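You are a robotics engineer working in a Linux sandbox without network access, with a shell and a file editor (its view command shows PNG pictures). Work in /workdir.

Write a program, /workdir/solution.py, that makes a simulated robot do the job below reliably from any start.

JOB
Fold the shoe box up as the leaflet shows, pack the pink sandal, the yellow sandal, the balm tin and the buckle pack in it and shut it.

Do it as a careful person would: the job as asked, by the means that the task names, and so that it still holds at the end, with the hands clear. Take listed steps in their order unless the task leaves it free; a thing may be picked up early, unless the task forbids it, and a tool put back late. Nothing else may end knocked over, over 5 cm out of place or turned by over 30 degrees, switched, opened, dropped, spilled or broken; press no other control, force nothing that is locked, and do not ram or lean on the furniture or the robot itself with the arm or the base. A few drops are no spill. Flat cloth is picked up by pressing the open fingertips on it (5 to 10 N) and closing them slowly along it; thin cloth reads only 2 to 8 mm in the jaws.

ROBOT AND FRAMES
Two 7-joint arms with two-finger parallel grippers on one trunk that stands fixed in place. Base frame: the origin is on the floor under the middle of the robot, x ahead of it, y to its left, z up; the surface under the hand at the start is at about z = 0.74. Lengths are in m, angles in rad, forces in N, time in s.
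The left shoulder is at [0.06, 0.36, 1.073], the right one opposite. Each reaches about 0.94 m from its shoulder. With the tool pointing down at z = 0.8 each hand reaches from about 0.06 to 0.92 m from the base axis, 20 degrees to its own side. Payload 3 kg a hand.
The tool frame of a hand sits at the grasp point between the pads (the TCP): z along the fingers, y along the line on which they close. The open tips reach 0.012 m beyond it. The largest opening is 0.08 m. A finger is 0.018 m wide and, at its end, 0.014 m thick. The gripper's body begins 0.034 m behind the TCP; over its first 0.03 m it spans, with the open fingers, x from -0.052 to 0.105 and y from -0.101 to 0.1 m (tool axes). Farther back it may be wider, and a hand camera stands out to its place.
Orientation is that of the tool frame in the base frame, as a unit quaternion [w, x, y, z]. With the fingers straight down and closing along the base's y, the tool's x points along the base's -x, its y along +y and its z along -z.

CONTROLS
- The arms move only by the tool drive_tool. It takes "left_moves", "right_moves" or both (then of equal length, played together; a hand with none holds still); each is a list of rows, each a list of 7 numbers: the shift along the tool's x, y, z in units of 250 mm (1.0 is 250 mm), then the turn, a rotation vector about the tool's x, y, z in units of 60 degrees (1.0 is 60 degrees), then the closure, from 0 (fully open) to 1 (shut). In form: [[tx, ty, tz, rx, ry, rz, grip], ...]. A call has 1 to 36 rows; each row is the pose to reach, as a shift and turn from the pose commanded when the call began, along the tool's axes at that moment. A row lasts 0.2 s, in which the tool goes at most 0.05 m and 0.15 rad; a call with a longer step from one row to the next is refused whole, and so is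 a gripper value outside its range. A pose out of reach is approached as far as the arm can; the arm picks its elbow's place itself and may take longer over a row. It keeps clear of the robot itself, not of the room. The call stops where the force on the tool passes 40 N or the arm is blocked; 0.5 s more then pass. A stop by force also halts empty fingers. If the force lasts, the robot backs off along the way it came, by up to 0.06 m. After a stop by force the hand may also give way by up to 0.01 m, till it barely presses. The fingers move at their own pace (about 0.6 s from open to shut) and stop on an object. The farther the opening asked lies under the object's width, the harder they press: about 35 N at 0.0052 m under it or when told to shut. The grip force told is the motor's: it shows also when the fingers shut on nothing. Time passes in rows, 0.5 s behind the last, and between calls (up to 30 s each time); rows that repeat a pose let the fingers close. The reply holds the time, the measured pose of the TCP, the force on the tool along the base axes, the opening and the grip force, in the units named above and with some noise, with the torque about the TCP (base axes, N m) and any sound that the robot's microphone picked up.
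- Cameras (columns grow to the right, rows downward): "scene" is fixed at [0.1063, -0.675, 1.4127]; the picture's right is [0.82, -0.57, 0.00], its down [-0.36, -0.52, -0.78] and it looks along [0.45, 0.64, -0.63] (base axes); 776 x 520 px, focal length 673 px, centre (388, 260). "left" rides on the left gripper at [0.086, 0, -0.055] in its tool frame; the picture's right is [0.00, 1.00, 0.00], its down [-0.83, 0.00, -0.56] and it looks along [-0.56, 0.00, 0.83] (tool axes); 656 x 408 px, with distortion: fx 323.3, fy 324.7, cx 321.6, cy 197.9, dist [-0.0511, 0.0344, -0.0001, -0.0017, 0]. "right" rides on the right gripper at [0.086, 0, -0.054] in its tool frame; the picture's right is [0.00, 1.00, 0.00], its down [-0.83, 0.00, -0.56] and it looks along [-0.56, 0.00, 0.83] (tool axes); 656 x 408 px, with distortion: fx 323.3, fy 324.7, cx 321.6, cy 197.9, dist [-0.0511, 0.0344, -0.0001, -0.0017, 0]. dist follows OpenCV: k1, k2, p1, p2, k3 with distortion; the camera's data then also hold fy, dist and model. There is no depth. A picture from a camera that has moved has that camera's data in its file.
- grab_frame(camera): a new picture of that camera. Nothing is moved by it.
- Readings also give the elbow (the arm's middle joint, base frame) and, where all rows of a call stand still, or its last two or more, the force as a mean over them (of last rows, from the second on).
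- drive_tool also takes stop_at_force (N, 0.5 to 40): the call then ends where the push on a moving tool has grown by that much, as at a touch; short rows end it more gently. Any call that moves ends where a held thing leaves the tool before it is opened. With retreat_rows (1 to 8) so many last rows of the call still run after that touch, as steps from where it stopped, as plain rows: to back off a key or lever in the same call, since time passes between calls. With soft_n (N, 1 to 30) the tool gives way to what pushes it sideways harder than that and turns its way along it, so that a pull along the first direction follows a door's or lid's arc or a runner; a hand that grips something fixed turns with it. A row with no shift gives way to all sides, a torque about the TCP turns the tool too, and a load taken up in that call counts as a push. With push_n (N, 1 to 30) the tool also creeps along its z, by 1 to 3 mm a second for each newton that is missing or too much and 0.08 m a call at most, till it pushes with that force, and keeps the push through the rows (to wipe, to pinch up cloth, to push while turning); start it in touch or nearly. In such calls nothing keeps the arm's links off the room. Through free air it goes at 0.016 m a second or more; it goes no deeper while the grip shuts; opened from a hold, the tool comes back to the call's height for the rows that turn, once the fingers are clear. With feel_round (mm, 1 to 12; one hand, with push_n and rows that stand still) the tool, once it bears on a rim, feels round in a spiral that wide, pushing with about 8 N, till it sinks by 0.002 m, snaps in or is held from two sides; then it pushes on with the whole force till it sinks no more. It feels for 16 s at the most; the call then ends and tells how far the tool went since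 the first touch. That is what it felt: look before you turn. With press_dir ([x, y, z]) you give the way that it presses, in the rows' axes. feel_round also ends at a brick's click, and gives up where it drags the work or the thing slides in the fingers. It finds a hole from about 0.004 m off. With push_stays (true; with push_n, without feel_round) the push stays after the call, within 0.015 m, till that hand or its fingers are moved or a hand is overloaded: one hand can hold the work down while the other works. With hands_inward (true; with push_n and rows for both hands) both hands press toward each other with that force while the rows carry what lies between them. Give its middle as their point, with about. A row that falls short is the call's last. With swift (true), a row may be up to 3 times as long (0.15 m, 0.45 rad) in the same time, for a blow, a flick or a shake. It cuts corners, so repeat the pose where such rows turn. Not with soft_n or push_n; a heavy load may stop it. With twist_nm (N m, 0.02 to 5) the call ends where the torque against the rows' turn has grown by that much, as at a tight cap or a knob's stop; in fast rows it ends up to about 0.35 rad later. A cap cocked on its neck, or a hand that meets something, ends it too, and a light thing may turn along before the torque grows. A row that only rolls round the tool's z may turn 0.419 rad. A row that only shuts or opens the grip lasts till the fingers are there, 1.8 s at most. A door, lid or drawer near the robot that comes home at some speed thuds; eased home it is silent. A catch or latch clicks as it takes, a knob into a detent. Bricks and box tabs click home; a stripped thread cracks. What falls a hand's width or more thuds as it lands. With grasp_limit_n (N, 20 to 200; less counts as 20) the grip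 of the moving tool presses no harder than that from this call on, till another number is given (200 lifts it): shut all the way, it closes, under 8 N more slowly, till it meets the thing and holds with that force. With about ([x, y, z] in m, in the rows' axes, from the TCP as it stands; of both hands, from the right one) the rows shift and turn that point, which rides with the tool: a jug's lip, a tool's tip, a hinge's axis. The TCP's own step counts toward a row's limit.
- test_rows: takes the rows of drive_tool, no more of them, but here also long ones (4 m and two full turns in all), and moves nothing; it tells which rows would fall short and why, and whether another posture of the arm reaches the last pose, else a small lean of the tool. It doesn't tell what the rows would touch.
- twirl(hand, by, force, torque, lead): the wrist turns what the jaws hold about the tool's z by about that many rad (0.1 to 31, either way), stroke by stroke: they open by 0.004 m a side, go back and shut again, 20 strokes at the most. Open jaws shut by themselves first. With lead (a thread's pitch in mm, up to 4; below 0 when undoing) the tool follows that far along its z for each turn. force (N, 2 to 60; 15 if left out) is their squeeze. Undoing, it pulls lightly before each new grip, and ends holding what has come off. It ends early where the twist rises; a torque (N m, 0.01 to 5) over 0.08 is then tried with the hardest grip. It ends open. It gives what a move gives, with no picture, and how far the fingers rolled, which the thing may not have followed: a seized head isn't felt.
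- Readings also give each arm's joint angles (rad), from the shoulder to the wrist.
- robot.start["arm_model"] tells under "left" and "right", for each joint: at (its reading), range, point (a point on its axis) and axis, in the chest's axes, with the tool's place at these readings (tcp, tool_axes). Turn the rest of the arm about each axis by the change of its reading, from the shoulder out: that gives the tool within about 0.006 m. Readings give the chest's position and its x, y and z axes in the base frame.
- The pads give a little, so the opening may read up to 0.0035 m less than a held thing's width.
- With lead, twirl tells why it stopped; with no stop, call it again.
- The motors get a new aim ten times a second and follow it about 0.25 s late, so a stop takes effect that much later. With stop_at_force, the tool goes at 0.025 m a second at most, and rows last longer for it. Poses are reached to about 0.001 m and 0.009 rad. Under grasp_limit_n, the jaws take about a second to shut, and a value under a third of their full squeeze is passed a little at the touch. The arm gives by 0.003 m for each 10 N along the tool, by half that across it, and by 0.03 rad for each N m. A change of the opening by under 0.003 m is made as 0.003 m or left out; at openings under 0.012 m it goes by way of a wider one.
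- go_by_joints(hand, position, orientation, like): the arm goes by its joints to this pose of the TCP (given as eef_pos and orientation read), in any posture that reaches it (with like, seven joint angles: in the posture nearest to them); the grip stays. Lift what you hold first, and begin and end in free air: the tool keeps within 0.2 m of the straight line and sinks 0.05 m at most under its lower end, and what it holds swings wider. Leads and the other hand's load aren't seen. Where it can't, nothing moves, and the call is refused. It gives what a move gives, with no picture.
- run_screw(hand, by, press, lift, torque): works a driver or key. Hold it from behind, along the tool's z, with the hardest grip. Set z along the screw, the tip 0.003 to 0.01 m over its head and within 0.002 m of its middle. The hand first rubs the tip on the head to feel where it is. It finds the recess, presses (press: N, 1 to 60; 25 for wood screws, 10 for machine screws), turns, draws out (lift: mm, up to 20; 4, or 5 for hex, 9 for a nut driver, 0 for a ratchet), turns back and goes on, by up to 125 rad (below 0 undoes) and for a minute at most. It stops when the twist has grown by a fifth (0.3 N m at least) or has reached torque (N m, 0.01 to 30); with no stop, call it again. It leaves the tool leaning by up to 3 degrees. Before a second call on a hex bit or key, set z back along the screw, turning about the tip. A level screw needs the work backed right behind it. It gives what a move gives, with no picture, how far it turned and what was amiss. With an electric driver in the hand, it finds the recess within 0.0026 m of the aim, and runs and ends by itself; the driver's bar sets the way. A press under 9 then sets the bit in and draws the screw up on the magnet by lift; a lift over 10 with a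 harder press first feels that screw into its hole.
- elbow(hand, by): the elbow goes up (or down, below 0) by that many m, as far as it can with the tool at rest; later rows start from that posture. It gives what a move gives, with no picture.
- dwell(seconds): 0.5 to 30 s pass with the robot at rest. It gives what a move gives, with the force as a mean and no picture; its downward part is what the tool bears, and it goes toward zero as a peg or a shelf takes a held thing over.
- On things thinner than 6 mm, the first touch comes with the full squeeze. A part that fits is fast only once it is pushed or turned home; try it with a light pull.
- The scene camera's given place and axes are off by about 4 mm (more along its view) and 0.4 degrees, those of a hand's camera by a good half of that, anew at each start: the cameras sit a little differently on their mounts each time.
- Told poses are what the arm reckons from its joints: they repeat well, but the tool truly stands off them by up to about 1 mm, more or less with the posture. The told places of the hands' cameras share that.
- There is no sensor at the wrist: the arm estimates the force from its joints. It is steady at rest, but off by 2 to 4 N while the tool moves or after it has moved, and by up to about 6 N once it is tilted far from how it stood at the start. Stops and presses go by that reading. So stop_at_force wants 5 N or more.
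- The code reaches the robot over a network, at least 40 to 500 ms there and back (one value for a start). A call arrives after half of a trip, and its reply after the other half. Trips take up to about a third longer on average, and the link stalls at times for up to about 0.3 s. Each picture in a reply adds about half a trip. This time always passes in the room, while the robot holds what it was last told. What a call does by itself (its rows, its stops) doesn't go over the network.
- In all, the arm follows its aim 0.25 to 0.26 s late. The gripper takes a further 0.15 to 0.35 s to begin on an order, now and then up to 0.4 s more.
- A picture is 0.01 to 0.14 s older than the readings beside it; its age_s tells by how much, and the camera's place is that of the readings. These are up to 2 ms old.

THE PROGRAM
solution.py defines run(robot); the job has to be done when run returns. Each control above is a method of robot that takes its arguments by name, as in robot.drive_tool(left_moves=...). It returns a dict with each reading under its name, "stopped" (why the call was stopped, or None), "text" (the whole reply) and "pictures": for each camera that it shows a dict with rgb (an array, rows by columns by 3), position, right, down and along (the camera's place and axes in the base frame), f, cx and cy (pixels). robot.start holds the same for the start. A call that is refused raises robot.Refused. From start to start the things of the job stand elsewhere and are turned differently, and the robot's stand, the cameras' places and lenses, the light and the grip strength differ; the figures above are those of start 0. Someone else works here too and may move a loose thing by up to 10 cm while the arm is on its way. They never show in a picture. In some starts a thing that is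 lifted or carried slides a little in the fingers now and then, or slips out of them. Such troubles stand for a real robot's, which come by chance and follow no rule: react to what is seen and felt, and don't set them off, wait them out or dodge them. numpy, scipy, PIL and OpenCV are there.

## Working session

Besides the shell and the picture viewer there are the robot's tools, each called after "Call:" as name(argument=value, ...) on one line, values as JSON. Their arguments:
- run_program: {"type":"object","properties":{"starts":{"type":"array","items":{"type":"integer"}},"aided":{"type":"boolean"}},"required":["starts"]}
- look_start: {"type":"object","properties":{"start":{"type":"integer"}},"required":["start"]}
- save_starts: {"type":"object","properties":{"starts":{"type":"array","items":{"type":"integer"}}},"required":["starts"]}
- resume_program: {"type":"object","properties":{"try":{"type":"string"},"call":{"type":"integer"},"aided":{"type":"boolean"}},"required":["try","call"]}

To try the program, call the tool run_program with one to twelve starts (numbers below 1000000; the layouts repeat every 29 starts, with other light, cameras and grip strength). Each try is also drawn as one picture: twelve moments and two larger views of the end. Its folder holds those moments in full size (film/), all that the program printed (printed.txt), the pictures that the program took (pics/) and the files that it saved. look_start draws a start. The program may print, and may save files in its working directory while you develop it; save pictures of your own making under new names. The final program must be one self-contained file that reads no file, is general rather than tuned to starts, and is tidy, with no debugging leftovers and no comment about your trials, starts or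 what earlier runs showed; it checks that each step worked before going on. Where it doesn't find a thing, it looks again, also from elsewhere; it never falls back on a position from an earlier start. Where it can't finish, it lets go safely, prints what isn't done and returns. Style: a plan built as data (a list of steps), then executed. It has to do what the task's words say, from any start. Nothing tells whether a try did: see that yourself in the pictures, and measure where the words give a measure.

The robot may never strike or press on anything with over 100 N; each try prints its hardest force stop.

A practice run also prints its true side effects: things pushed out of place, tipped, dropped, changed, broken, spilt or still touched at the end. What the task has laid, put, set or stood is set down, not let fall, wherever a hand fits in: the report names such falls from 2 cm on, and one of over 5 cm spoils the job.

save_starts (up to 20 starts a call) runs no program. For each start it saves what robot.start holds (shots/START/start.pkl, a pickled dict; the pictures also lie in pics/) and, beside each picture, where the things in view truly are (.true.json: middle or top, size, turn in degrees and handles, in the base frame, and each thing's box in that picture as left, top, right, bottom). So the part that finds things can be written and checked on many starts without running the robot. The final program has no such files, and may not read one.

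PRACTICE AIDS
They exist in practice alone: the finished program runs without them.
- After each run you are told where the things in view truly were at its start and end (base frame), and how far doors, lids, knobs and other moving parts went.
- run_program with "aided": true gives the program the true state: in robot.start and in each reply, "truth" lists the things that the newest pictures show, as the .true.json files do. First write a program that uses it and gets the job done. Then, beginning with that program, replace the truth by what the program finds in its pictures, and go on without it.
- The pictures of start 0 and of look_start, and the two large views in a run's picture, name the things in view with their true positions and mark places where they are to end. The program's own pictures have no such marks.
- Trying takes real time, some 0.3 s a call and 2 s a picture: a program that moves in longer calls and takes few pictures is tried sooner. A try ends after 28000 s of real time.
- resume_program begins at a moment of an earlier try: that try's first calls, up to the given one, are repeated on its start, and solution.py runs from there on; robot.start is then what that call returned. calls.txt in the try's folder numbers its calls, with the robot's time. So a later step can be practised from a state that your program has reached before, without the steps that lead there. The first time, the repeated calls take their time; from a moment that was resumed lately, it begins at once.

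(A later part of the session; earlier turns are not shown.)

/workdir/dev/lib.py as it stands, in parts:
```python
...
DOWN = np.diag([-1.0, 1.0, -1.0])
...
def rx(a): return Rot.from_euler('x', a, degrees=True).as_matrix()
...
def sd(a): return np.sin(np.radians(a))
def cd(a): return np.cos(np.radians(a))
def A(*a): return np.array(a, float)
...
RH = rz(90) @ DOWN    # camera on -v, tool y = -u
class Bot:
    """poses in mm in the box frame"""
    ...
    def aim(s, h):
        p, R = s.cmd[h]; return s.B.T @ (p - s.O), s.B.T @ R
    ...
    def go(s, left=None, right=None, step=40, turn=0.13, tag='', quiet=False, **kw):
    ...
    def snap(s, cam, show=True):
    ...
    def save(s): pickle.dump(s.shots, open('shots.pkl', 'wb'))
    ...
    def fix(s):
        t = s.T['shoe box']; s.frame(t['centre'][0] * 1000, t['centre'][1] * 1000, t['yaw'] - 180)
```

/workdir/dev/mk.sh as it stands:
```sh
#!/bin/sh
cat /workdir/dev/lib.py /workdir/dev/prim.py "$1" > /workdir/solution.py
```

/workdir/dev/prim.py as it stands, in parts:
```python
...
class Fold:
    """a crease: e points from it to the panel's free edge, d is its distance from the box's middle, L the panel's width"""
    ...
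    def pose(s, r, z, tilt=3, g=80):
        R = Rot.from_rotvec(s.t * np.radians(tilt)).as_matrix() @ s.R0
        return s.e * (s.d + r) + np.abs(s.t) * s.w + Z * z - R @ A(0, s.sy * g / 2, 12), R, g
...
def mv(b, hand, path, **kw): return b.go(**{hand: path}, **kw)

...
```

View /workdir/tmp/a.png

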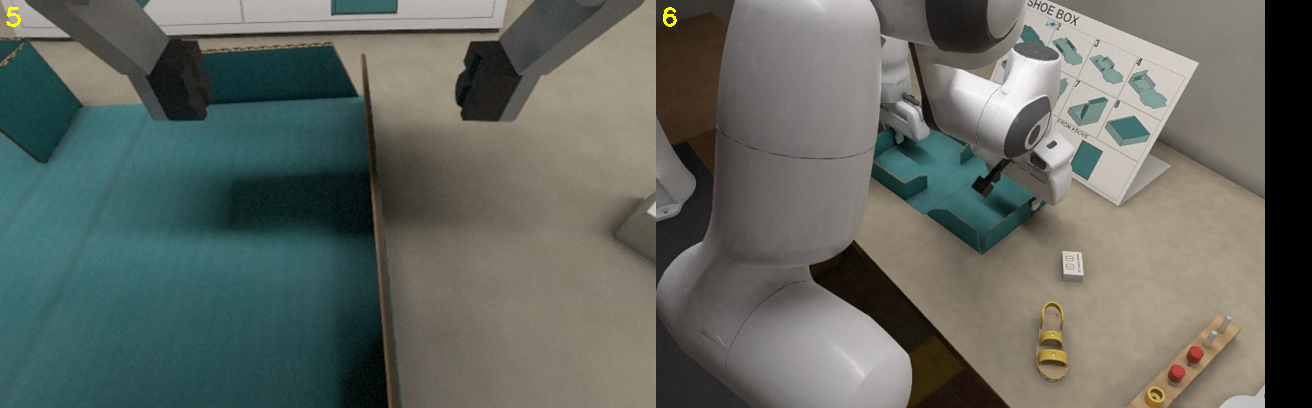

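```bash
cd /workdir; cat >> dev/prim.py <<'EOF'

def lidpt(al, be, s=153, off=0):
    """(v, z) of the lid's point s from its hinge, off outside of its middle plane"""
    T = al + be
    return A(-81.5 - 49.2 * cd(al) - s * cd(T) - off * sd(T), 1.5 + 49.2 * sd(al) + s * sd(T) - off * cd(T))
EOF
cat > dev/e19.py <<'EOF'
def run(robot):
    b = Bot(robot); b.snap('right', False); b.fix()
    f = Fold('right', DOWN, (0, -1), 0, 0, 0)
    def at(al, be, ov, sq, tilt):
        T = al + be
        if T < 90 - tilt:
            v, z = lidpt(al, be, 154.5, 1.5)
            return f.pose(-v - sq - ov * sd(tilt), max(z - ov * cd(tilt), 2 + 14 * sd(tilt)), tilt)
        v, z = lidpt(al, be, 153 - ov, 1.5)
        return f.pose(-v, z, tilt)
    mv(b, 'right', [f.pose(295, 60), f.pose(295, 4), f.pose(288, 3), f.pose(284, 3), f.pose(280, 3)], tag='load')
    path = []
    for T in np.r_[2, 4, 6, 9:106:4]:
        be = min(T * .35, 15)
        path.append(at(T - be, be, np.clip(T * .5 - 1, 0, 14), np.interp(T, [0, 30], [5, 1]), np.clip(T * .8, 3, 30)))
    for a, c in ((0, 6), (6, 14), (14, 99)):
        mv(b, 'right', path[a:c], tag='raise'); b.snap('right')
    b.r.dwell(seconds=8); b.snap('scene')
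    mv(b, 'right', path[::-1][1:16:2], tag='back'); b.snap('right')
    p, R = b.aim('right'); mv(b, 'right', [(p + A(0, -40, 10), R), (p + A(0, -60, 120), DOWN)], tag='away'); b.snap('scene')
    b.save()
EOF
dev/mk.sh dev/e19.py
```

```text
(no output)
```

Call:
resume_program(try="050_start16", call=190, aided=true)

```text
start 16: the program ran to its end; ended at 386 s after 14 calls; force stops 0; side effects: bx box front is still touched; bx box inner is still touched; picture: runs/051_start16/film.png
truly, at the start (base frame, m): shoe box middle [0.522, 0.097, 0.741], turned -175.0 degrees; pink sandal middle [0.419, 0.385, 0.76], turned 167.0 degrees; shoe box inside top [0.522, 0.096, 0.743], turned -175.0 degrees; yellow sandal middle [0.414, -0.405, 0.76], turned -136.0 degrees; balm tin middle [0.75, 0.258, 0.75], turned -134.0 degrees; buckle pack middle [0.554, -0.323, 0.751], turned -135.0 degrees; shoe box inner wall middle [0.509, 0.258, 0.741], turned to -0.0 degrees (shut 90.0, open 0.0); shoe box wall top middle [0.511, 0.231, 0.741], turned to -0.0 degrees (shut 90.0, open 0.0); shoe box front wall middle [0.513, 0.203, 0.741], turned to -0.0 degrees (shut 90.0, open 0.0); shoe box lid flap middle [0.548, -0.206, 0.741], turned to 0.0 degrees (shut 90.0, open 0.0); shoe box right front ear middle [0.383, 0.193, 0.741], turned to -0.0 degrees (shut 90.0, open 0.0); shoe box lid middle [0.54, -0.109, 0.741], turned to 0.0 degrees (shut 90.0, open 0.0); shoe box left front ear middle [0.644, 0.215, 0.741], turned to -0.0 degrees (shut 90.0, open 0.0); shoe box left lid wing middle [0.66, -0.102, 0.741], turned to 0.0 degrees (shut 90.0, open 0.0); shoe box right side middle [0.392, 0.086, 0.741], turned to 0.0 degrees (shut 90.0, open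 0.0); shoe box right lid wing middle [0.42, -0.123, 0.741], turned to 0.0 degrees (shut 90.0, open 0.0)
truly, at the end (base frame, m): shoe box middle [0.53, 0.098, 0.742], turned -174.0 degrees; pink sandal middle [0.419, 0.385, 0.76], turned 167.0 degrees; shoe box inside top [0.53, 0.097, 0.743], turned -174.0 degrees; yellow sandal middle [0.414, -0.405, 0.76], turned -136.0 degrees; balm tin middle [0.75, 0.258, 0.75], turned -134.0 degrees; buckle pack middle [0.554, -0.323, 0.751], turned -135.0 degrees; shoe box inner wall middle [0.522, 0.173, 0.767], turned to 95.7 degrees (shut 90.0, open 0.0); shoe box front wall middle [0.522, 0.18, 0.766], turned to 89.5 degrees (shut 90.0, open 0.0); shoe box wall top middle [0.522, 0.177, 0.791], turned to 84.8 degrees (shut 90.0, open 0.0); shoe box left front ear middle [0.599, 0.184, 0.766], turned to 89.6 degrees (shut 90.0, open 0.0); shoe box left side middle [0.636, 0.109, 0.766], turned to 90.1 degrees (shut 90.0, open 0.0); shoe box right side middle [0.424, 0.088, 0.766], turned to 90.1 degrees (shut 90.0, open 0.0); shoe box left back ear middle [0.616, 0.028, 0.766], turned to 88.7 degrees (shut 90.0, open 0.0); shoe box right back ear middle [0.459, 0.011, 0.766], turned to 86.7 degrees (shut 90.0, open 0.0); shoe box back wall middle [0.541, -0.007, 0.742], turned to -0.4 degrees (shut 90.0, open 0.0); shoe box lid flap middle [0.558, -0.172, 0.796], turned to 97.5 degrees (shut 90.0, open 0.0)
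truly, parts that move: shoe box inner wall turns from 90 (shut) to 0 (open) degrees: -0 at the start, -0 to 96.1 on the way, 95.7 at the end; shoe box wall top turns from 90 (shut) to 0 (open) degrees: -0 at the start, -0 to 84.8 on the way, 84.8 at the end; shoe box front wall turns from 90 (shut) to 0 (open) degrees: -0 at the start, -0 to 90.5 on the way, 89.5 at the end; shoe box lid flap turns from 90 (shut) to 0 (open) degrees: 0 at the start, 0 to 163.6 on the way, 97.5 at the end; shoe box right front ear turns from 90 (shut) to 0 (open) degrees: -0 at the start, -0 to -0 on the way, -0 at the end; shoe box lid turns from 90 (shut) to 0 (open) degrees: 0 at the start, 0 to 45.5 on the way, 13.7 at the end; shoe box left front ear turns from 90 (shut) to 0 (open) degrees: -0 at the start, -0 to 89.7 on the way, 89.6 at the end; shoe box left lid wing turns from 90 (shut) to 0 (open) degrees: 0 at the start, 0 to 96.4 on the way, 96.4 at the end
2 load l z30.2 F[-0.1  5.7  1. ] | r [   0.7 -242.8   16.6] e[ 0.7 -2.1 -0.5] F[-1.1 -7.2 -0.3] g79.9
3 raise l z30.2 F[0.6 5.7 0. ] | r [   1.2 -239.4   69.6] e[ 1.2 -2.   1.2] F[ 0.2 -5.8 -0.7] g79.9
4   [right] box [0. 3. 1.] yaw -174.0 tilt 0 iw=95.8 fw=90.1 wt=84.7 lf=97.9 l=8.5 llw=96.4 rlw=100.4 ls=90.1 rs=90.1 bw=6.8 lbe=88.7
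5 raise l z30.2 F[ 0.7  3.  -0.2] | r [   0.7 -188.7  163.3] e[ 0.7 -0.6  0.4] F[-0.9 -1.8  1.8] g79.9
6   [right] box [0. 2. 1.] yaw -174.0 tilt 0 iw=95.8 fw=90.1 wt=84.7 lf=97.9 lfe=89.7 l=45.5 llw=96.4 rlw=100.4 ls=90.1 rs=90.1
   ! right hand out of reach, approached as far as the arm can: row 14 (row 14: the arm would meet the other arm; short by 0.008 m and 0.0 rad)
7 raise l z30.6 F[0.1 0.9 0.6] | r [  1.7 -25.7 217.2] e[0. 0. 0.] F[-3.  -0.9 -0.3] g79.9
8   [right] box [0. 0. 2.] yaw -174.0 tilt 0 iw=95.8 fw=89.6 wt=84.8 ls=90.1 rs=90.1 lbe=88.7 rbe=86.7 l=13.3 llw=96.4
9   [scene] box [0. 0. 2.] yaw -174.0 tilt 0 iw=95.7 fw=89.5 wt=84.8 ls=90.1 rs=90.1 lbe=88.7 rbe=86.7 l=13.6 llw=96.4
10 back l z30.6 F[-1.2  2.6  1.1] | r [  -0.3 -197.7  152.8] e[-0.3  0.1  0.2] F[-0.5 -0.9  2.6] g79.9
11   [right] box [0. 0. 2.] yaw -174.0 tilt 0 iw=95.7 fw=89.5 wt=84.8 lfe=89.6 lf=97.5 ls=90.1 rs=90.1 l=13.7 llw=96.4 rlw=100.3
12 away l z30.6 F[-1.3  2.1 -0.8] | r [  -0.6 -258.8  272.9] e[-0.6 -1.   0.3] F[-1.2 -0.6  1.1] g79.9
13   [scene] box [0. 0. 2.] yaw -174.0 tilt 0 iw=95.7 fw=89.5 wt=84.8 lfe=89.6 ls=90.1 rs=90.1 lbe=88.7 rbe=86.7 lf=97.5
```

```bash
cd /workdir; cat >> dev/prim.py <<'EOF'

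def lidpush(al, be, ov, tilt, g=70):
    """right hand, finger sides behind the lid"""
    T = al + be; R = rx(tilt) @ RH
    if T < 90 - tilt: v, z = lidpt(al, be, 154.5, 1.5) - ov * A(-sd(tilt), cd(tilt))
    else: v, z = lidpt(al, be, 153 - ov, 1.5)
    return A(0, v, z) - R @ A(-9, 0, 12), R, g
EOF
cat > dev/e19.py <<'EOF'
def run(robot):
    b = Bot(robot); b.snap('right', False); b.fix()
    def grip(al, be, g, s=36):
        T = al + be; k = 98 + T - 90; v, z = lidpt(al, be) + s * A(sd(k), cd(k))
        return A(0, v, z), rx(-(k - 4)) @ DOWN, g
    mv(b, 'right', [grip(0, 0, 30, 90), grip(0, 0, 30), grip(0, 0, 0), grip(0, 0, 0)], tag='grip'); b.snap('right')
    mv(b, 'right', [grip(a, a / 8, 0) for a in np.arange(4, 37, 4)], tag='lift'); b.r.dwell(seconds=3); b.snap('right')
    mv(b, 'right', [grip(a, a / 8, 0) for a in (30, 24, 18)] + [grip(18, 2, 40)] * 2 + [grip(18, 2, 40, 90)], tag='open'); b.snap('right')
    path = []
    for T in np.r_[10:106:5]:
        be = np.interp(T, [10, 100], [0, 15]) if T <= 105 else T - 90
        path.append(lidpush(T - be, be, 15, np.interp(T, [10, 35], [15, 30])))
    p, R, g = path[0]
    mv(b, 'right', [(p + A(0, -25, 120), R, g), (p + A(0, -12, 0), R, g)], tag='behind'); b.snap('right')
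    for a, c in ((0, 6), (6, 12), (12, 99)):
        mv(b, 'right', path[a:c], tag='raise'); b.snap('right')
    b.r.dwell(seconds=8); b.snap('scene')
    mv(b, 'right', path[::-1][1:14:2], tag='back'); b.snap('scene')
    b.save()
EOF
dev/mk.sh dev/e19.py
```

```text
(no output)
```

Call:
resume_program(try="050_start16", call=190, aided=true)

```text
start 16: the program ran to its end; ended at 395 s after 20 calls; force stops 0; side effects: bx box front is still touched; bx box inner is still touched; picture: runs/052_start16/film.png
truly, at the start (base frame, m): shoe box middle [0.522, 0.097, 0.741], turned -175.0 degrees; pink sandal middle [0.419, 0.385, 0.76], turned 167.0 degrees; shoe box inside top [0.522, 0.096, 0.743], turned -175.0 degrees; yellow sandal middle [0.414, -0.405, 0.76], turned -136.0 degrees; balm tin middle [0.75, 0.258, 0.75], turned -134.0 degrees; buckle pack middle [0.554, -0.323, 0.751], turned -135.0 degrees; shoe box inner wall middle [0.509, 0.258, 0.741], turned to -0.0 degrees (shut 90.0, open 0.0); shoe box wall top middle [0.511, 0.231, 0.741], turned to -0.0 degrees (shut 90.0, open 0.0); shoe box front wall middle [0.513, 0.203, 0.741], turned to -0.0 degrees (shut 90.0, open 0.0); shoe box lid flap middle [0.548, -0.206, 0.741], turned to 0.0 degrees (shut 90.0, open 0.0); shoe box right front ear middle [0.383, 0.193, 0.741], turned to -0.0 degrees (shut 90.0, open 0.0); shoe box lid middle [0.54, -0.109, 0.741], turned to 0.0 degrees (shut 90.0, open 0.0); shoe box left front ear middle [0.644, 0.215, 0.741], turned to -0.0 degrees (shut 90.0, open 0.0); shoe box left lid wing middle [0.66, -0.102, 0.741], turned to 0.0 degrees (shut 90.0, open 0.0); shoe box right side middle [0.392, 0.086, 0.741], turned to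 0.0 degrees (shut 90.0, open 0.0); shoe box right lid wing middle [0.42, -0.123, 0.741], turned to 0.0 degrees (shut 90.0, open 0.0)
truly, at the end (base frame, m): shoe box middle [0.53, 0.098, 0.742], turned -174.0 degrees; shoe box inside top [0.53, 0.097, 0.743], turned -174.0 degrees; yellow sandal middle [0.414, -0.405, 0.76], turned -136.0 degrees; balm tin middle [0.75, 0.258, 0.75], turned -134.0 degrees; buckle pack middle [0.554, -0.323, 0.751], turned -135.0 degrees; shoe box inner wall middle [0.522, 0.173, 0.767], turned to 95.7 degrees (shut 90.0, open 0.0); shoe box front wall middle [0.522, 0.18, 0.766], turned to 89.5 degrees (shut 90.0, open 0.0); shoe box wall top middle [0.522, 0.176, 0.791], turned to 84.9 degrees (shut 90.0, open 0.0); shoe box lid flap middle [0.552, -0.116, 0.891], turned to 95.3 degrees (shut 90.0, open 0.0); shoe box lid middle [0.547, -0.075, 0.826], turned to 0.2 degrees (shut 90.0, open 0.0); shoe box left lid wing middle [0.646, -0.055, 0.842], turned to 96.4 degrees (shut 90.0, open 0.0); shoe box left side middle [0.636, 0.109, 0.766], turned to 90.1 degrees (shut 90.0, open 0.0); shoe box right lid wing middle [0.448, -0.075, 0.842], turned to 100.3 degrees (shut 90.0, open 0.0); shoe box right side middle [0.424, 0.088, 0.766], turned to 90.1 degrees (shut 90.0, open 0.0); shoe box left back ear middle [0.616, 0.028, 0.766], turned to 88.9 degrees (shut 90.0, open 0.0); shoe box right back ear middle [0.459, 0.011, 0.766], turned to 86.9 degrees (shut 90.0, open 0.0)
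truly, parts that move: shoe box inner wall turns from 90 (shut) to 0 (open) degrees: -0 at the start, -0 to 95.8 on the way, 95.7 at the end; shoe box wall top turns from 90 (shut) to 0 (open) degrees: -0 at the start, -0 to 84.9 on the way, 84.9 at the end; shoe box front wall turns from 90 (shut) to 0 (open) degrees: -0 at the start, -0 to 90.5 on the way, 89.5 at the end; shoe box lid flap turns from 90 (shut) to 0 (open) degrees: 0 at the start, 0 to 97.9 on the way, 95.3 at the end; shoe box right front ear turns from 90 (shut) to 0 (open) degrees: -0 at the start, -0 to -0 on the way, -0 at the end; shoe box lid turns from 90 (shut) to 0 (open) degrees: 0 at the start, -1.8 to 14.7 on the way, 0.2 at the end; shoe box left front ear turns from 90 (shut) to 0 (open) degrees: -0 at the start, -0 to -0 on the way, -0 at the end; shoe box left lid wing turns from 90 (shut) to 0 (open) degrees: 0 at the start, 0 to 96.4 on the way, 96.4 at the end
2 grip l z30.4 F[1.2 4.5 0.9] | r [   0.1 -279.3   37.2] e[ 0.1 -0.7  0.1] F[ 0.5 -4.1  0.5] g2.3
3   [right] box [0. 1. 2.] yaw -174.0 tilt 0 iw=95.8 fw=89.6 lf=95.1 wt=84.8 llw=96.4 rlw=100.4 ls=90.1 rs=90.1 lbe=88.7 rbe=86.7
4 lift l z30.4 F[1.1 3.8 0.2] | r [   0.5 -211.8  153.8] e[ 0.5 -1.1  0.2] F[-1.5 -5.  -1.3] g2.3
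5   [right] box [0. 1. 2.] yaw -174.0 tilt 0 iw=95.8 fw=89.6 lf=92.2 wt=84.7 l=14.7 llw=96.4 rlw=100.4 ls=90.1 rs=90.1 lbe=88.7 rbe=86.7 bw=28.1
6 open l z30.8 F[ 0.6  2.1 -0.4] | r [   0.  -229.6  148.1] e[ 0.   0.3 -0.4] F[-0.4 -1.9  2.1] g40.6
7   [right] box [0. 1. 2.] yaw -174.0 tilt 0 iw=95.8 fw=89.6 wt=84.7 lf=95.2 ls=90.1 rs=90.1 l=-1.8 llw=96.4 rlw=100.4 lbe=88.7 rbe=86.7 bw=6.2
8 behind l z30.9 F[-2.8  1.3 -0.9] | r [  -0.4 -301.6   30.6] e[-0.4  0.7  0.4] F[-1.6 -1.6  1.9] g70.6
9   [right] box [0. 1. 2.] yaw -174.0 tilt 0 iw=95.8 fw=89.5 wt=84.8 lf=95.2 l=-1.7 ls=90.1 rs=90.1 llw=96.4 rlw=100.4 lbe=88.7 rbe=86.7 bw=6.4
10 raise l z30.6 F[-2.1  4.3 -2.1] | r [   0.1 -257.8  106.8] e[ 0.1 -0.4 -0.2] F[-2.9 -1.6 -0.6] g70.6
11   [right] box [0. 1. 2.] yaw -174.0 tilt 0 iw=95.8 fw=90 wt=84.8 lf=95.3 l=9.9 llw=96.4 rlw=100.4 ls=90.1 rs=90.1 lbe=88.6 rbe=86.6 bw=26
12 raise l z30.7 F[-1.5  2.8 -4. ] | r [   0.8 -182.2  172.1] e[ 0.8  0.4 -0.4] F[ 0.5 -2.4  0.5] g70.6
13   [right] box [0. 0. 3.] yaw -174.0 tilt 1 iw=95.7 fw=90.5 wt=84.9 lf=95.3 l=12.8 llw=96.4 rlw=100.4 ls=90.1 rs=90.1 bw=51.7 lbe=88.6 rbe=87.3
14 raise l z30.7 F[-1.5  2.3 -3.7] | r [  1.2 -61.8 190.1] e[ 1.2 -0.7 -0.2] F[-1.  -2.   3.1] g70.6
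15   [right] box [0. 1. 3.] yaw -174.0 tilt 1 iw=95.7 fw=90 wt=84.9 lf=95.3 l=13.4 llw=96.4 rlw=100.3 ls=90.1 rs=90.1 bw=90.5 lbe=90.1 rbe=90
16   [scene] box [0. 1. 3.] yaw -174.0 tilt 1 iw=95.7 fw=90 wt=84.9 lf=95.3 l=13.4 llw=96.4 rlw=100.3 ls=90.1 rs=90.1 bw=90.5 lbe=90.1
17 back l z30.7 F[-2.   2.2  0. ] | r [   0.  -247.6  120.3] e[ 0.  -0.1 -0.5] F[-0.3  3.2  1.3] g70.6
18   [scene] box [0. 0. 2.] yaw -174.0 tilt 0 iw=95.7 fw=89.5 wt=84.9 lf=95.3 llw=96.4 ls=90.1 rlw=100.3 rs=90.1 lbe=88.9 rbe=86.9
```

```bash
cd /workdir; cat > dev/e20.py <<'EOF'
def run(robot):
    b = Bot(robot); b.snap('right', False); b.fix()
    def at(T):
        be = np.interp(T, [10, 105], [0, 15]) if T <= 105 else T - 90
        return lidpush(T - be, be, 15, np.interp(T, [10, 35, 130, 170], [15, 30, 30, 10]))
    mv(b, 'right', [at(T) for T in np.arange(35, 121, 5)], tag='raise'); b.snap('scene')
    b.go(left=[(A(0, 78, 30), DOWN, 30)] * 3 + [(A(0, 78, 75), DOWN, 30), (A(0, 230, 100), DOWN, 30)], tag='off'); b.snap('left')
    for Ts in ((125, 130, 135, 140), (145, 150, 155, 160), (163, 166), (169, 172), (175, 178), (180, 182)):
        mv(b, 'right', [at(T) for T in Ts], tag=f'{Ts[-1]}', step=10); b.snap('left'); b.snap('scene')
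    b.r.dwell(seconds=3)
    p, R = b.aim('right'); mv(b, 'right', [(p + A(0, 0, 60), R), (p + A(0, -150, 150), RH)], tag='away'); b.snap('scene')
    b.r.dwell(seconds=20); b.snap('scene')
    b.save()
EOF
dev/mk.sh dev/e20.py
```

```text
(no output)
```

Call:
resume_program(try="052_start16", call=210, aided=true)

```text
start 16: the program ran to its end; ended at 439 s after 28 calls; force stops 0; side effects: none; picture: runs/053_start16/film.png
truly, at the start (base frame, m): shoe box middle [0.522, 0.097, 0.741], turned -175.0 degrees; pink sandal middle [0.419, 0.385, 0.76], turned 167.0 degrees; shoe box inside top [0.522, 0.096, 0.743], turned -175.0 degrees; yellow sandal middle [0.414, -0.405, 0.76], turned -136.0 degrees; balm tin middle [0.75, 0.258, 0.75], turned -134.0 degrees; buckle pack middle [0.554, -0.323, 0.751], turned -135.0 degrees; shoe box inner wall middle [0.509, 0.258, 0.741], turned to -0.0 degrees (shut 90.0, open 0.0); shoe box wall top middle [0.511, 0.231, 0.741], turned to -0.0 degrees (shut 90.0, open 0.0); shoe box front wall middle [0.513, 0.203, 0.741], turned to -0.0 degrees (shut 90.0, open 0.0); shoe box lid flap middle [0.548, -0.206, 0.741], turned to 0.0 degrees (shut 90.0, open 0.0); shoe box right front ear middle [0.383, 0.193, 0.741], turned to -0.0 degrees (shut 90.0, open 0.0); shoe box lid middle [0.54, -0.109, 0.741], turned to 0.0 degrees (shut 90.0, open 0.0); shoe box left front ear middle [0.644, 0.215, 0.741], turned to -0.0 degrees (shut 90.0, open 0.0); shoe box left lid wing middle [0.66, -0.102, 0.741], turned to 0.0 degrees (shut 90.0, open 0.0); shoe box right side middle [0.392, 0.086, 0.741], turned to 0.0 degrees (shut 90.0, open 0.0); shoe box right lid wing middle [0.42, -0.123, 0.741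], turned to 0.0 degrees (shut 90.0, open 0.0)
truly, at the end (base frame, m): shoe box middle [0.492, 0.418, 0.783], turned -174.0 degrees; shoe box inside top [0.492, 0.416, 0.784], turned -174.0 degrees; yellow sandal middle [0.414, -0.405, 0.76], turned -136.0 degrees; balm tin middle [0.75, 0.258, 0.75], turned -134.0 degrees; buckle pack middle [0.554, -0.323, 0.751], turned -135.0 degrees; shoe box back wall middle [0.502, 0.324, 0.741], turned to 31.0 degrees (shut 90.0, open 0.0); shoe box left back ear middle [0.579, 0.347, 0.764], turned to 88.3 degrees (shut 90.0, open 0.0); shoe box right back ear middle [0.422, 0.329, 0.763], turned to 86.3 degrees (shut 90.0, open 0.0); shoe box left side middle [0.599, 0.417, 0.805], turned to 90.1 degrees (shut 90.0, open 0.0); shoe box lid middle [0.513, 0.224, 0.752], turned to 7.6 degrees (shut 90.0, open 0.0); shoe box right side middle [0.388, 0.394, 0.805], turned to 90.1 degrees (shut 90.0, open 0.0); shoe box inner wall middle [0.487, 0.469, 0.844], turned to 94.9 degrees (shut 90.0, open 0.0); shoe box left lid wing middle [0.612, 0.234, 0.771], turned to 96.3 degrees (shut 90.0, open 0.0); shoe box right lid wing middle [0.415, 0.213, 0.77], turned to 100.3 degrees (shut 90.0, open 0.0); shoe box lid flap middle [0.52, 0.154, 0.781], turned to 97.3 degrees (shut 90.0, open 0.0); box leaflet middle [0.836, -0.062, 0.873], turned -88.0 degrees
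truly, parts that move: shoe box inner wall turns from 90 (shut) to 0 (open) degrees: -0 at the start, -0 to 95.8 on the way, 94.9 at the end; shoe box wall top turns from 90 (shut) to 0 (open) degrees: -0 at the start, -0 to 84.9 on the way, 84.3 at the end; shoe box front wall turns from 90 (shut) to 0 (open) degrees: -0 at the start, -0 to 90.5 on the way, 89.4 at the end; shoe box lid flap turns from 90 (shut) to 0 (open) degrees: 0 at the start, 0 to 97.9 on the way, 97.3 at the end; shoe box right front ear turns from 90 (shut) to 0 (open) degrees: -0 at the start, -0 to -0 on the way, -0 at the end; shoe box lid turns from 90 (shut) to 0 (open) degrees: 0 at the start, -1.8 to 29 on the way, 7.6 at the end; shoe box left front ear turns from 90 (shut) to 0 (open) degrees: -0 at the start, -0 to -0 on the way, -0 at the end; shoe box left lid wing turns from 90 (shut) to 0 (open) degrees: 0 at the start, 0 to 96.4 on the way, 96.3 at the end
0.0 F[-0.7  0.7  1.2] | r [  0.   10.8 147.8] e[0.  0.7 0.2] F[-2.1  0.5  2. ] g70.6
7   [left] box [ -7. 252.   2.] yaw -173.0 tilt 0 lf=95.5 l=8.8 wt=84.3 bw=33.4 lbe=88.8 iw=94.9 ls=90.1 rbe=86.8 fw=89.4 llw=96.3
8   [scene] box [ -7. 252.   2.] yaw -173.0 tilt 0 lf=95.5 l=8.8 wt=84.3 bw=33.4 lbe=88.8 iw=94.9 ls=90.1 rbe=86.8 fw=89.4 llw=96.3
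9 160 l z99.9 F[-1.   0.7  1.2] | r [  0.1  36.4 109.5] e[0.1 0.5 0.9] F[-1.  -1.4  2.8] g70.6
10   [left] box [ -6. 305.  14.] yaw -173.0 tilt 9 lf=97.1 l=7.7 bw=29.1 lbe=88.7 rbe=86.7 llw=96.3 rlw=100.3 ls=90.1 wt=84.3 iw=94.9 fw=89.4
11   [scene] box [ -6. 305.  14.] yaw -173.0 tilt 9 lf=97.1 l=7.7 bw=29.1 lbe=88.7 rbe=86.7 llw=96.3 rlw=100.3 ls=90.1 wt=84.3 iw=94.9 fw=89.4
12 166 l z100.0 F[-1.4  0.6  0.7] | r [-0.7 41.9 96.1] e[-0.7  1.2  0.7] F[-3.2  0.  -0.3] g70.6
13   [left] box [ -5. 316.  21.] yaw -174.0 tilt 14 lf=97.3 l=7.6 bw=30.2 lbe=88.6 rbe=86.6 llw=96.3 rlw=100.3 ls=90.1 wt=84.3 iw=94.9
14   [scene] box [ -5. 316.  21.] yaw -174.0 tilt 14 lf=97.3 l=7.6 bw=30.2 lbe=88.6 rbe=86.6 llw=96.3 rlw=100.3 ls=90.1 wt=84.3 iw=94.9
15 172 l z100.0 F[-1.5  0.8  0.5] | r [-0.4 45.4 82. ] e[-0.4  1.4  0.4] F[-0.5 -1.5  1.8] g70.6
16   [left] box [ -4. 324.  26.] yaw -174.0 tilt 17 lf=97.3 l=7.6 bw=30.3 lbe=88.6 rbe=86.6 llw=96.3 rlw=100.3 ls=90.1 iw=94.9
17   [scene] box [ -4. 324.  25.] yaw -174.0 tilt 17 lf=97.3 l=7.6 bw=30.3 lbe=88.6 rbe=86.6 llw=96.3 rlw=100.3 ls=90.1 iw=94.9
18 178 l z100.0 F[-1.4  0.9  0.6] | r [ 0.1 45.9 67.9] e[0.1 0.5 0.6] F[-1.3  0.7  3.3] g70.6
19   [left] box [ -5. 327.  31.] yaw -174.0 tilt 21 lf=97.3 l=7.6 bw=30.6 lbe=88.5 rbe=86.5 llw=96.3 rlw=100.3 ls=90.1 iw=94.9
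20   [scene] box [ -5. 327.  31.] yaw -174.0 tilt 21 lf=97.3 l=7.6 bw=30.6 lbe=88.5 rbe=86.5 llw=96.3 rlw=100.3 ls=90.1 iw=94.9
21 182 l z100.0 F[-1.4  0.9  0.4] | r [-0.3 45.7 58.1] e[-0.3  0.2  0.5] F[-0.2 -0.8  2.8] g70.6
22   [left] box [ -4. 322.  43.] yaw -174.0 tilt 31 lf=97.3 l=7.6 bw=31 lbe=88.3 rbe=86.3 llw=96.3 rlw=100.3 ls=90.1 iw=94.9
23   [scene] box [ -4. 322.  43.] yaw -174.0 tilt 31 lf=97.3 l=7.6 bw=31 lbe=88.3 rbe=86.3 llw=96.3 rlw=100.3 ls=90.1 iw=94.9
24 away l z99.9 F[-0.8  0.8  0.2] | r [  -0.6 -103.9  208.5] e[-0.6  0.6  0.9] F[ 0.4  0.6 -0.5] g70.6
25   [scene] box [ -4. 322.  43.] yaw -174.0 tilt 31 bw=31 lbe=88.3 rbe=86.3 ls=90.1 l=7.6 iw=94.9 llw=96.3 rlw=100.3 lf=97.3
26   [scene] box [ -4. 322.  43.] yaw -174.0 tilt 31 bw=31 lbe=88.3 rbe=86.3 ls=90.1 l=7.6 iw=94.9 llw=96.3 rlw=100.3 lf=97.3
```

```bash
cd /workdir
cat > dev/e20.py <<'EOF'
def run(robot):
    b = Bot(robot); b.snap('right', False); b.fix()
    f = Fold('right', DOWN, (0, -1), 0, 0, 0)
    def at(T, lam=None, g=None, al=None):
        if al is None: al = np.interp(T, [10, 100, 120, 150, 168, 180], [10, 86, 88, 86, 86, 90])
        if lam is None: lam = np.interp(T, [40, 90, 169], [45, 45, -34])
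        if g is None: g = np.interp(T, [60, 90], [60, 32])
        ov = np.interp(T, [45, 90], [14, 21])
        if T + lam < 90:
            v, z = lidpt(al, T - al, 154.5, 1.5) - ov * A(-sd(lam), cd(lam))
        else: v, z = lidpt(al, T - al, 154.5 - ov, 1.5)
        return f.pose(-v, z, lam, g)
    p, R = b.aim('right'); mv(b, 'right', [(p + A(0, -50, 0), R)], quiet=True); b.snap('scene')
    b.go(left=[(A(0, 78, 30), DOWN, 30)] * 3 + [(A(70, 78, 30), DOWN, 30)] + [(A(70, 78, 30), DOWN, 0)] * 3, tag='regrip')
    p, R, g = at(35); mv(b, 'right', [(p + A(0, -60, 60), R, g), (p + A(0, -20, 0), R, g)], quiet=True); b.snap('scene')
    mv(b, 'right', [at(T) for T in np.arange(35, 91, 5)], tag='raise'); b.snap('scene')
    mv(b, 'right', [at(T) for T in np.arange(95, 121, 5)], tag='raise'); b.snap('scene')
    b.go(left=[(A(70, 78, 30), DOWN, 30)] * 3 + [(A(70, 78, 72), DOWN, 30), (A(70, 260, 100), DOWN, 30)], tag='off'); b.snap('left')
    for Ts in ((125, 130, 135, 140), (145, 150, 155, 160), (163, 166, 169)):
        mv(b, 'right', [at(T) for T in Ts], tag=f'{Ts[-1]}', step=10); b.snap('left'); b.snap('scene', False)
    for Ts in (((170, -20), (171, -5), (173, 6)), ((176, 6), (178, 6)), ((180, 6), (182, 6))):
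        mv(b, 'right', [at(*T) for T in Ts], tag=f'{Ts[-1]}', step=10); b.snap('left'); b.snap('scene', False)
    b.r.dwell(seconds=3)
    p, R = b.aim('right'); mv(b, 'right', [(p + A(0, 0, 60), R), (p + A(0, -150, 150), DOWN)], tag='away'); b.snap('scene')
    b.r.dwell(seconds=20); b.snap('scene')
    b.save()
EOF
dev/mk.sh dev/e20.py
```

```text
(no output)
```

Call:
resume_program(try="052_start16", call=210, aided=true)

```text
start 16: the program ran to its end; ended at 450 s after 35 calls; force stops 0; side effects: none; picture: runs/054_start16/film.png
truly, at the start (base frame, m): shoe box middle [0.522, 0.097, 0.741], turned -175.0 degrees; pink sandal middle [0.419, 0.385, 0.76], turned 167.0 degrees; shoe box inside top [0.522, 0.096, 0.743], turned -175.0 degrees; yellow sandal middle [0.414, -0.405, 0.76], turned -136.0 degrees; balm tin middle [0.75, 0.258, 0.75], turned -134.0 degrees; buckle pack middle [0.554, -0.323, 0.751], turned -135.0 degrees; shoe box inner wall middle [0.509, 0.258, 0.741], turned to -0.0 degrees (shut 90.0, open 0.0); shoe box wall top middle [0.511, 0.231, 0.741], turned to -0.0 degrees (shut 90.0, open 0.0); shoe box front wall middle [0.513, 0.203, 0.741], turned to -0.0 degrees (shut 90.0, open 0.0); shoe box lid flap middle [0.548, -0.206, 0.741], turned to 0.0 degrees (shut 90.0, open 0.0); shoe box right front ear middle [0.383, 0.193, 0.741], turned to -0.0 degrees (shut 90.0, open 0.0); shoe box lid middle [0.54, -0.109, 0.741], turned to 0.0 degrees (shut 90.0, open 0.0); shoe box left front ear middle [0.644, 0.215, 0.741], turned to -0.0 degrees (shut 90.0, open 0.0); shoe box left lid wing middle [0.66, -0.102, 0.741], turned to 0.0 degrees (shut 90.0, open 0.0); shoe box right side middle [0.392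, 0.086, 0.741], turned to 0.0 degrees (shut 90.0, open 0.0); shoe box right lid wing middle [0.42, -0.123, 0.741], turned to 0.0 degrees (shut 90.0, open 0.0)
truly, at the end (base frame, m): shoe box middle [0.528, 0.093, 0.741], turned -174.0 degrees; yellow sandal middle [0.414, -0.405, 0.76], turned -136.0 degrees; balm tin middle [0.75, 0.258, 0.75], turned -134.0 degrees; buckle pack middle [0.554, -0.323, 0.751], turned -135.0 degrees; shoe box lid flap middle [0.532, 0.044, 0.918], turned to 98.4 degrees (shut 90.0, open 0.0); shoe box lid middle [0.536, 0.004, 0.854], turned to 54.7 degrees (shut 90.0, open 0.0); shoe box right lid wing middle [0.436, 0.013, 0.851], turned to 100.0 degrees (shut 90.0, open 0.0); shoe box back wall middle [0.537, -0.003, 0.761], turned to 52.1 degrees (shut 90.0, open 0.0); shoe box right back ear middle [0.457, 0.006, 0.766], turned to 87.3 degrees (shut 90.0, open 0.0); shoe box wall top middle [0.52, 0.171, 0.791], turned to 84.3 degrees (shut 90.0, open 0.0); shoe box front wall middle [0.52, 0.175, 0.766], turned to 89.4 degrees (shut 90.0, open 0.0); shoe box inner wall middle [0.52, 0.168, 0.767], turned to 94.8 degrees (shut 90.0, open 0.0); shoe box left side middle [0.634, 0.104, 0.766], turned to 90.1 degrees (shut 90.0, open 0.0); shoe box right side middle [0.422, 0.083, 0.766], turned to 90.1 degrees (shut 90.0, open 0.0); box leaflet middle [0.836, -0.062, 0.873], turned -88.0 degrees
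truly, parts that move: shoe box inner wall turns from 90 (shut) to 0 (open) degrees: -0 at the start, -0 to 95.8 on the way, 94.8 at the end; shoe box wall top turns from 90 (shut) to 0 (open) degrees: -0 at the start, -0 to 84.9 on the way, 84.3 at the end; shoe box front wall turns from 90 (shut) to 0 (open) degrees: -0 at the start, -0 to 89.7 on the way, 89.4 at the end; shoe box lid flap turns from 90 (shut) to 0 (open) degrees: 0 at the start, 0 to 132.5 on the way, 98.4 at the end; shoe box right front ear turns from 90 (shut) to 0 (open) degrees: -0 at the start, -0 to -0 on the way, -0 at the end; shoe box lid turns from 90 (shut) to 0 (open) degrees: 0 at the start, 0 to 92.1 on the way, 54.7 at the end; shoe box left front ear turns from 90 (shut) to 0 (open) degrees: -0 at the start, -0 to -0 on the way, -0 at the end; shoe box left lid wing turns from 90 (shut) to 0 (open) degrees: 0 at the start, 0 to 96.4 on the way, 96.2 at the end
[0. 0. 0.] F[-1.  -1.3  1. ] g32.0
10   [scene] box [-0. -1.  2.] yaw -174.0 tilt 0 lf=98.4 iw=95.8 fw=89.7 wt=84.7 l=13.2 ls=90.1 rlw=100.3 llw=96.3 lbe=90 bw=90.5 rs=90.1
11 off l [ 69.5 260.4  99.6] e[-0.5  0.4 -0.4] F[-1.1 -0.4 -0.1] g30.4 | r z199.4 F[-0.6  0.3  3.5]
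12   [left] box [-3. 21.  1.] yaw -174.0 tilt 0 lf=100.4 l=7.2 llw=96.3 rlw=100.3 bw=88.5 wt=84.1 fw=89.4 iw=95 ls=90.1 rs=90.1
13 140 l z99.6 F[-2.   0.4 -0.9] | r [  0.3  34.2 148.4] e[0.3 0.2 0.3] F[0.4 0.8 5.4] g32.3
14   [left] box [-3. 23.  1.] yaw -174.0 tilt 0 lf=130.3 l=40.8 llw=96.3 rlw=100.3 wt=84.1 iw=95 fw=89.4 bw=90.5 ls=90.1 rs=90.1
   ! right hand out of reach, approached as far as the arm can: row 5 (row 5: the arm would meet the other arm; short by 0.003 m and 0.017 rad)
16 160 l z99.7 F[-2.2  0.1 -1.3] | r [ -0.4  50.5 123. ] e[0. 0. 0.] F[ 0.1 -1.7  3.2] g32.3
17   [left] box [-3. 20.  1.] yaw -174.0 tilt 0 lf=132.5 l=54.9 wt=84.1 iw=95 fw=89.4 llw=96.3 rlw=100.3 bw=90.5 rs=90.1
   ! right hand out of reach, approached as far as the arm can: row 1 (row 1: the arm would meet the other arm; short by 0.008 m and 0.052 rad)
19 169 l z99.6 F[-2.1  0.1 -1.4] | r [ -0.2  50.3 123.1] e[0. 0. 0.] F[ 0.7 -2.3  1.9] g32.3
20   [left] box [-3. 20.  1.] yaw -174.0 tilt 0 lf=132.5 l=54.8 wt=84.1 iw=95 fw=89.4 llw=96.3 rlw=100.3 bw=90.5 rs=90.1
   ! right hand out of reach, approached as far as the arm can: row 1 (row 1: the arm would meet the other arm; short by 0.008 m and 0.017 rad)
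22 (173, 6) l z99.6 F[-2.1  0.1 -1.5] | r [ -0.2  50.7 122.6] e[0. 0. 0.] F[ 0.5 -2.   2.8] g32.3
23   [left] box [-3. 20.  1.] yaw -174.0 tilt 0 lf=132.2 l=55.1 wt=84.1 iw=95 fw=89.4 llw=96.3 rlw=100.3 bw=90.5 rs=90.1
25 (178, 6) l z99.7 F[-2.3  0.3 -1.2] | r [ 0.1 65.8 70. ] e[ 0.1 -0.2 -0.5] F[0.2 0.6 3.6] g31.7
26   [left] box [-3. 11.  1.] yaw -174.0 tilt 0 wt=84.1 lf=97.8 iw=95 fw=89.4 l=87.9 llw=96.2 rlw=100.1 rs=90.1 bw=90.5
28 (182, 6) l z99.7 F[-2.2  0.3 -1.1] | r [ 0.6 67.  62. ] e[0.6 0.4 0.9] F[-1.  -1.2  5.3] g31.7
29   [left] box [-3. 12.  1.] yaw -174.0 tilt 0 wt=84.2 lf=97.7 fw=89.4 l=92.1 llw=96.2 rlw=100.1 ls=90.1 rs=90.1 bw=90.5
31 away l z99.4 F[-2.6  1.8 -0.4] | r [  0.  -83.1 210. ] e[ 0.   0.3 -1.1] F[-1.1  0.8  0.3] g31.7
32   [scene] box [-3. -5.  1.] yaw -174.0 tilt 0 lf=98.4 l=54.7 llw=96.2 rlw=100 bw=52.1 rbe=87.3 wt=84.3 fw=89.4 iw=94.8 rs=90.1
33   [scene] box [-3. -5.  1.] yaw -174.0 tilt 0 lf=98.4 l=54.7 llw=96.2 rlw=100 bw=52.1 rbe=87.3 wt=84.3 fw=89.4 iw=94.8 rs=90.1
```

```bash
cd /workdir; cat > dev/p.sh <<'EOF'
#!/bin/bash
# the last run's prints, shortened; $1: keys to drop
d=$(ls -d runs/* | sort -t/ -k2 -n | tail -1)
sed -E "s/ (${1:-zzz})=[-0-9.]+//g" $d/printed.txt | cut -c1-${2:-170}
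EOF
chmod +x dev/p.sh; dev/p.sh 'iw|wt|fw|ls|rs|lfe|rfe'
```

```text
3   [scene] box [0. 0. 2.] yaw -174.0 tilt 0 lf=95.3 llw=96.4 rlw=100.3 lbe=88.9 rbe=86.9
4 regrip l [69.9 78.1 29.8] e[-0.1  0.1 -0.2] F[-2.4  1.6 -2.3] g9.6 | r z120.8 F[-0.1  2.   1. ]
6   [scene] box [-0. -1.  2.] yaw -174.0 tilt 0 lf=104.1 rlw=100.3 llw=96.3 lbe=88.8 bw=41.4
7 raise l z30.1 F[-1.8 -0.4  0.2] | r [  0.3 -90.  203.2] e[0.3 0.8 0.4] F[-1.7 -1.3  1.6] g32.0
8   [scene] box [-0. -1.  2.] yaw -174.0 tilt 0 lf=98.4 l=5.1 rlw=100.3 llw=96.3 lbe=89.2 bw=83.8 rbe=89.2
   ! right hand out of reach, approached as far as the arm can: row 4 (row 4: the arm would meet the other arm; short by 0.014 m and 0.087 rad)
9 raise l z30.1 F[-1.4  0.4  0.9] | r [ -0.1 -43.  199.4] e[0. 0. 0.] F[-1.  -1.3  1. ] g32.0
10   [scene] box [-0. -1.  2.] yaw -174.0 tilt 0 lf=98.4 l=13.2 rlw=100.3 llw=96.3 lbe=90 bw=90.5
11 off l [ 69.5 260.4  99.6] e[-0.5  0.4 -0.4] F[-1.1 -0.4 -0.1] g30.4 | r z199.4 F[-0.6  0.3  3.5]
12   [left] box [-3. 21.  1.] yaw -174.0 tilt 0 lf=100.4 l=7.2 llw=96.3 rlw=100.3 bw=88.5
13 140 l z99.6 F[-2.   0.4 -0.9] | r [  0.3  34.2 148.4] e[0.3 0.2 0.3] F[0.4 0.8 5.4] g32.3
14   [left] box [-3. 23.  1.] yaw -174.0 tilt 0 lf=130.3 l=40.8 llw=96.3 rlw=100.3 bw=90.5
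   ! right hand out of reach, approached as far as the arm can: row 5 (row 5: the arm would meet the other arm; short by 0.003 m and 0.017 rad)
16 160 l z99.7 F[-2.2  0.1 -1.3] | r [ -0.4  50.5 123. ] e[0. 0. 0.] F[ 0.1 -1.7  3.2] g32.3
17   [left] box [-3. 20.  1.] yaw -174.0 tilt 0 lf=132.5 l=54.9 llw=96.3 rlw=100.3 bw=90.5
   ! right hand out of reach, approached as far as the arm can: row 1 (row 1: the arm would meet the other arm; short by 0.008 m and 0.052 rad)
19 169 l z99.6 F[-2.1  0.1 -1.4] | r [ -0.2  50.3 123.1] e[0. 0. 0.] F[ 0.7 -2.3  1.9] g32.3
20   [left] box [-3. 20.  1.] yaw -174.0 tilt 0 lf=132.5 l=54.8 llw=96.3 rlw=100.3 bw=90.5
   ! right hand out of reach, approached as far as the arm can: row 1 (row 1: the arm would meet the other arm; short by 0.008 m and 0.017 rad)
22 (173, 6) l z99.6 F[-2.1  0.1 -1.5] | r [ -0.2  50.7 122.6] e[0. 0. 0.] F[ 0.5 -2.   2.8] g32.3
23   [left] box [-3. 20.  1.] yaw -174.0 tilt 0 lf=132.2 l=55.1 llw=96.3 rlw=100.3 bw=90.5
25 (178, 6) l z99.7 F[-2.3  0.3 -1.2] | r [ 0.1 65.8 70. ] e[ 0.1 -0.2 -0.5] F[0.2 0.6 3.6] g31.7
26   [left] box [-3. 11.  1.] yaw -174.0 tilt 0 lf=97.8 l=87.9 llw=96.2 rlw=100.1 bw=90.5
28 (182, 6) l z99.7 F[-2.2  0.3 -1.1] | r [ 0.6 67.  62. ] e[0.6 0.4 0.9] F[-1.  -1.2  5.3] g31.7
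29   [left] box [-3. 12.  1.] yaw -174.0 tilt 0 lf=97.7 l=92.1 llw=96.2 rlw=100.1 bw=90.5
31 away l z99.4 F[-2.6  1.8 -0.4] | r [  0.  -83.1 210. ] e[ 0.   0.3 -1.1] F[-1.1  0.8  0.3] g31.7
32   [scene] box [-3. -5.  1.] yaw -174.0 tilt 0 lf=98.4 l=54.7 llw=96.2 rlw=100 bw=52.1 rbe=87.3
33   [scene] box [-3. -5.  1.] yaw -174.0 tilt 0 lf=98.4 l=54.7 llw=96.2 rlw=100 bw=52.1 rbe=87.3
```

```bash
cd /workdir; grep -n "heard" runs/054_start16/log.txt | head; cat > dev/e21.py <<'EOF'
def run(robot):
    b = Bot(robot); b.snap('left', False); b.fix(); b.g['right'] = 32
    p, R = b.aim('right')
    mv(b, 'right', [(p, R, 32)] * 20, push_n=22, tag='press'); b.snap('left'); b.snap('scene')
    b.r.dwell(seconds=30); b.snap('left')
    for dz in (3, 8, 16, 30):
        mv(b, 'right', [(p + A(0, 0, dz), R, 32)] * 2, tag='up', step=3); b.snap('left')
    b.save()
EOF
dev/mk.sh dev/e21.py
```

```text
(no output)
```

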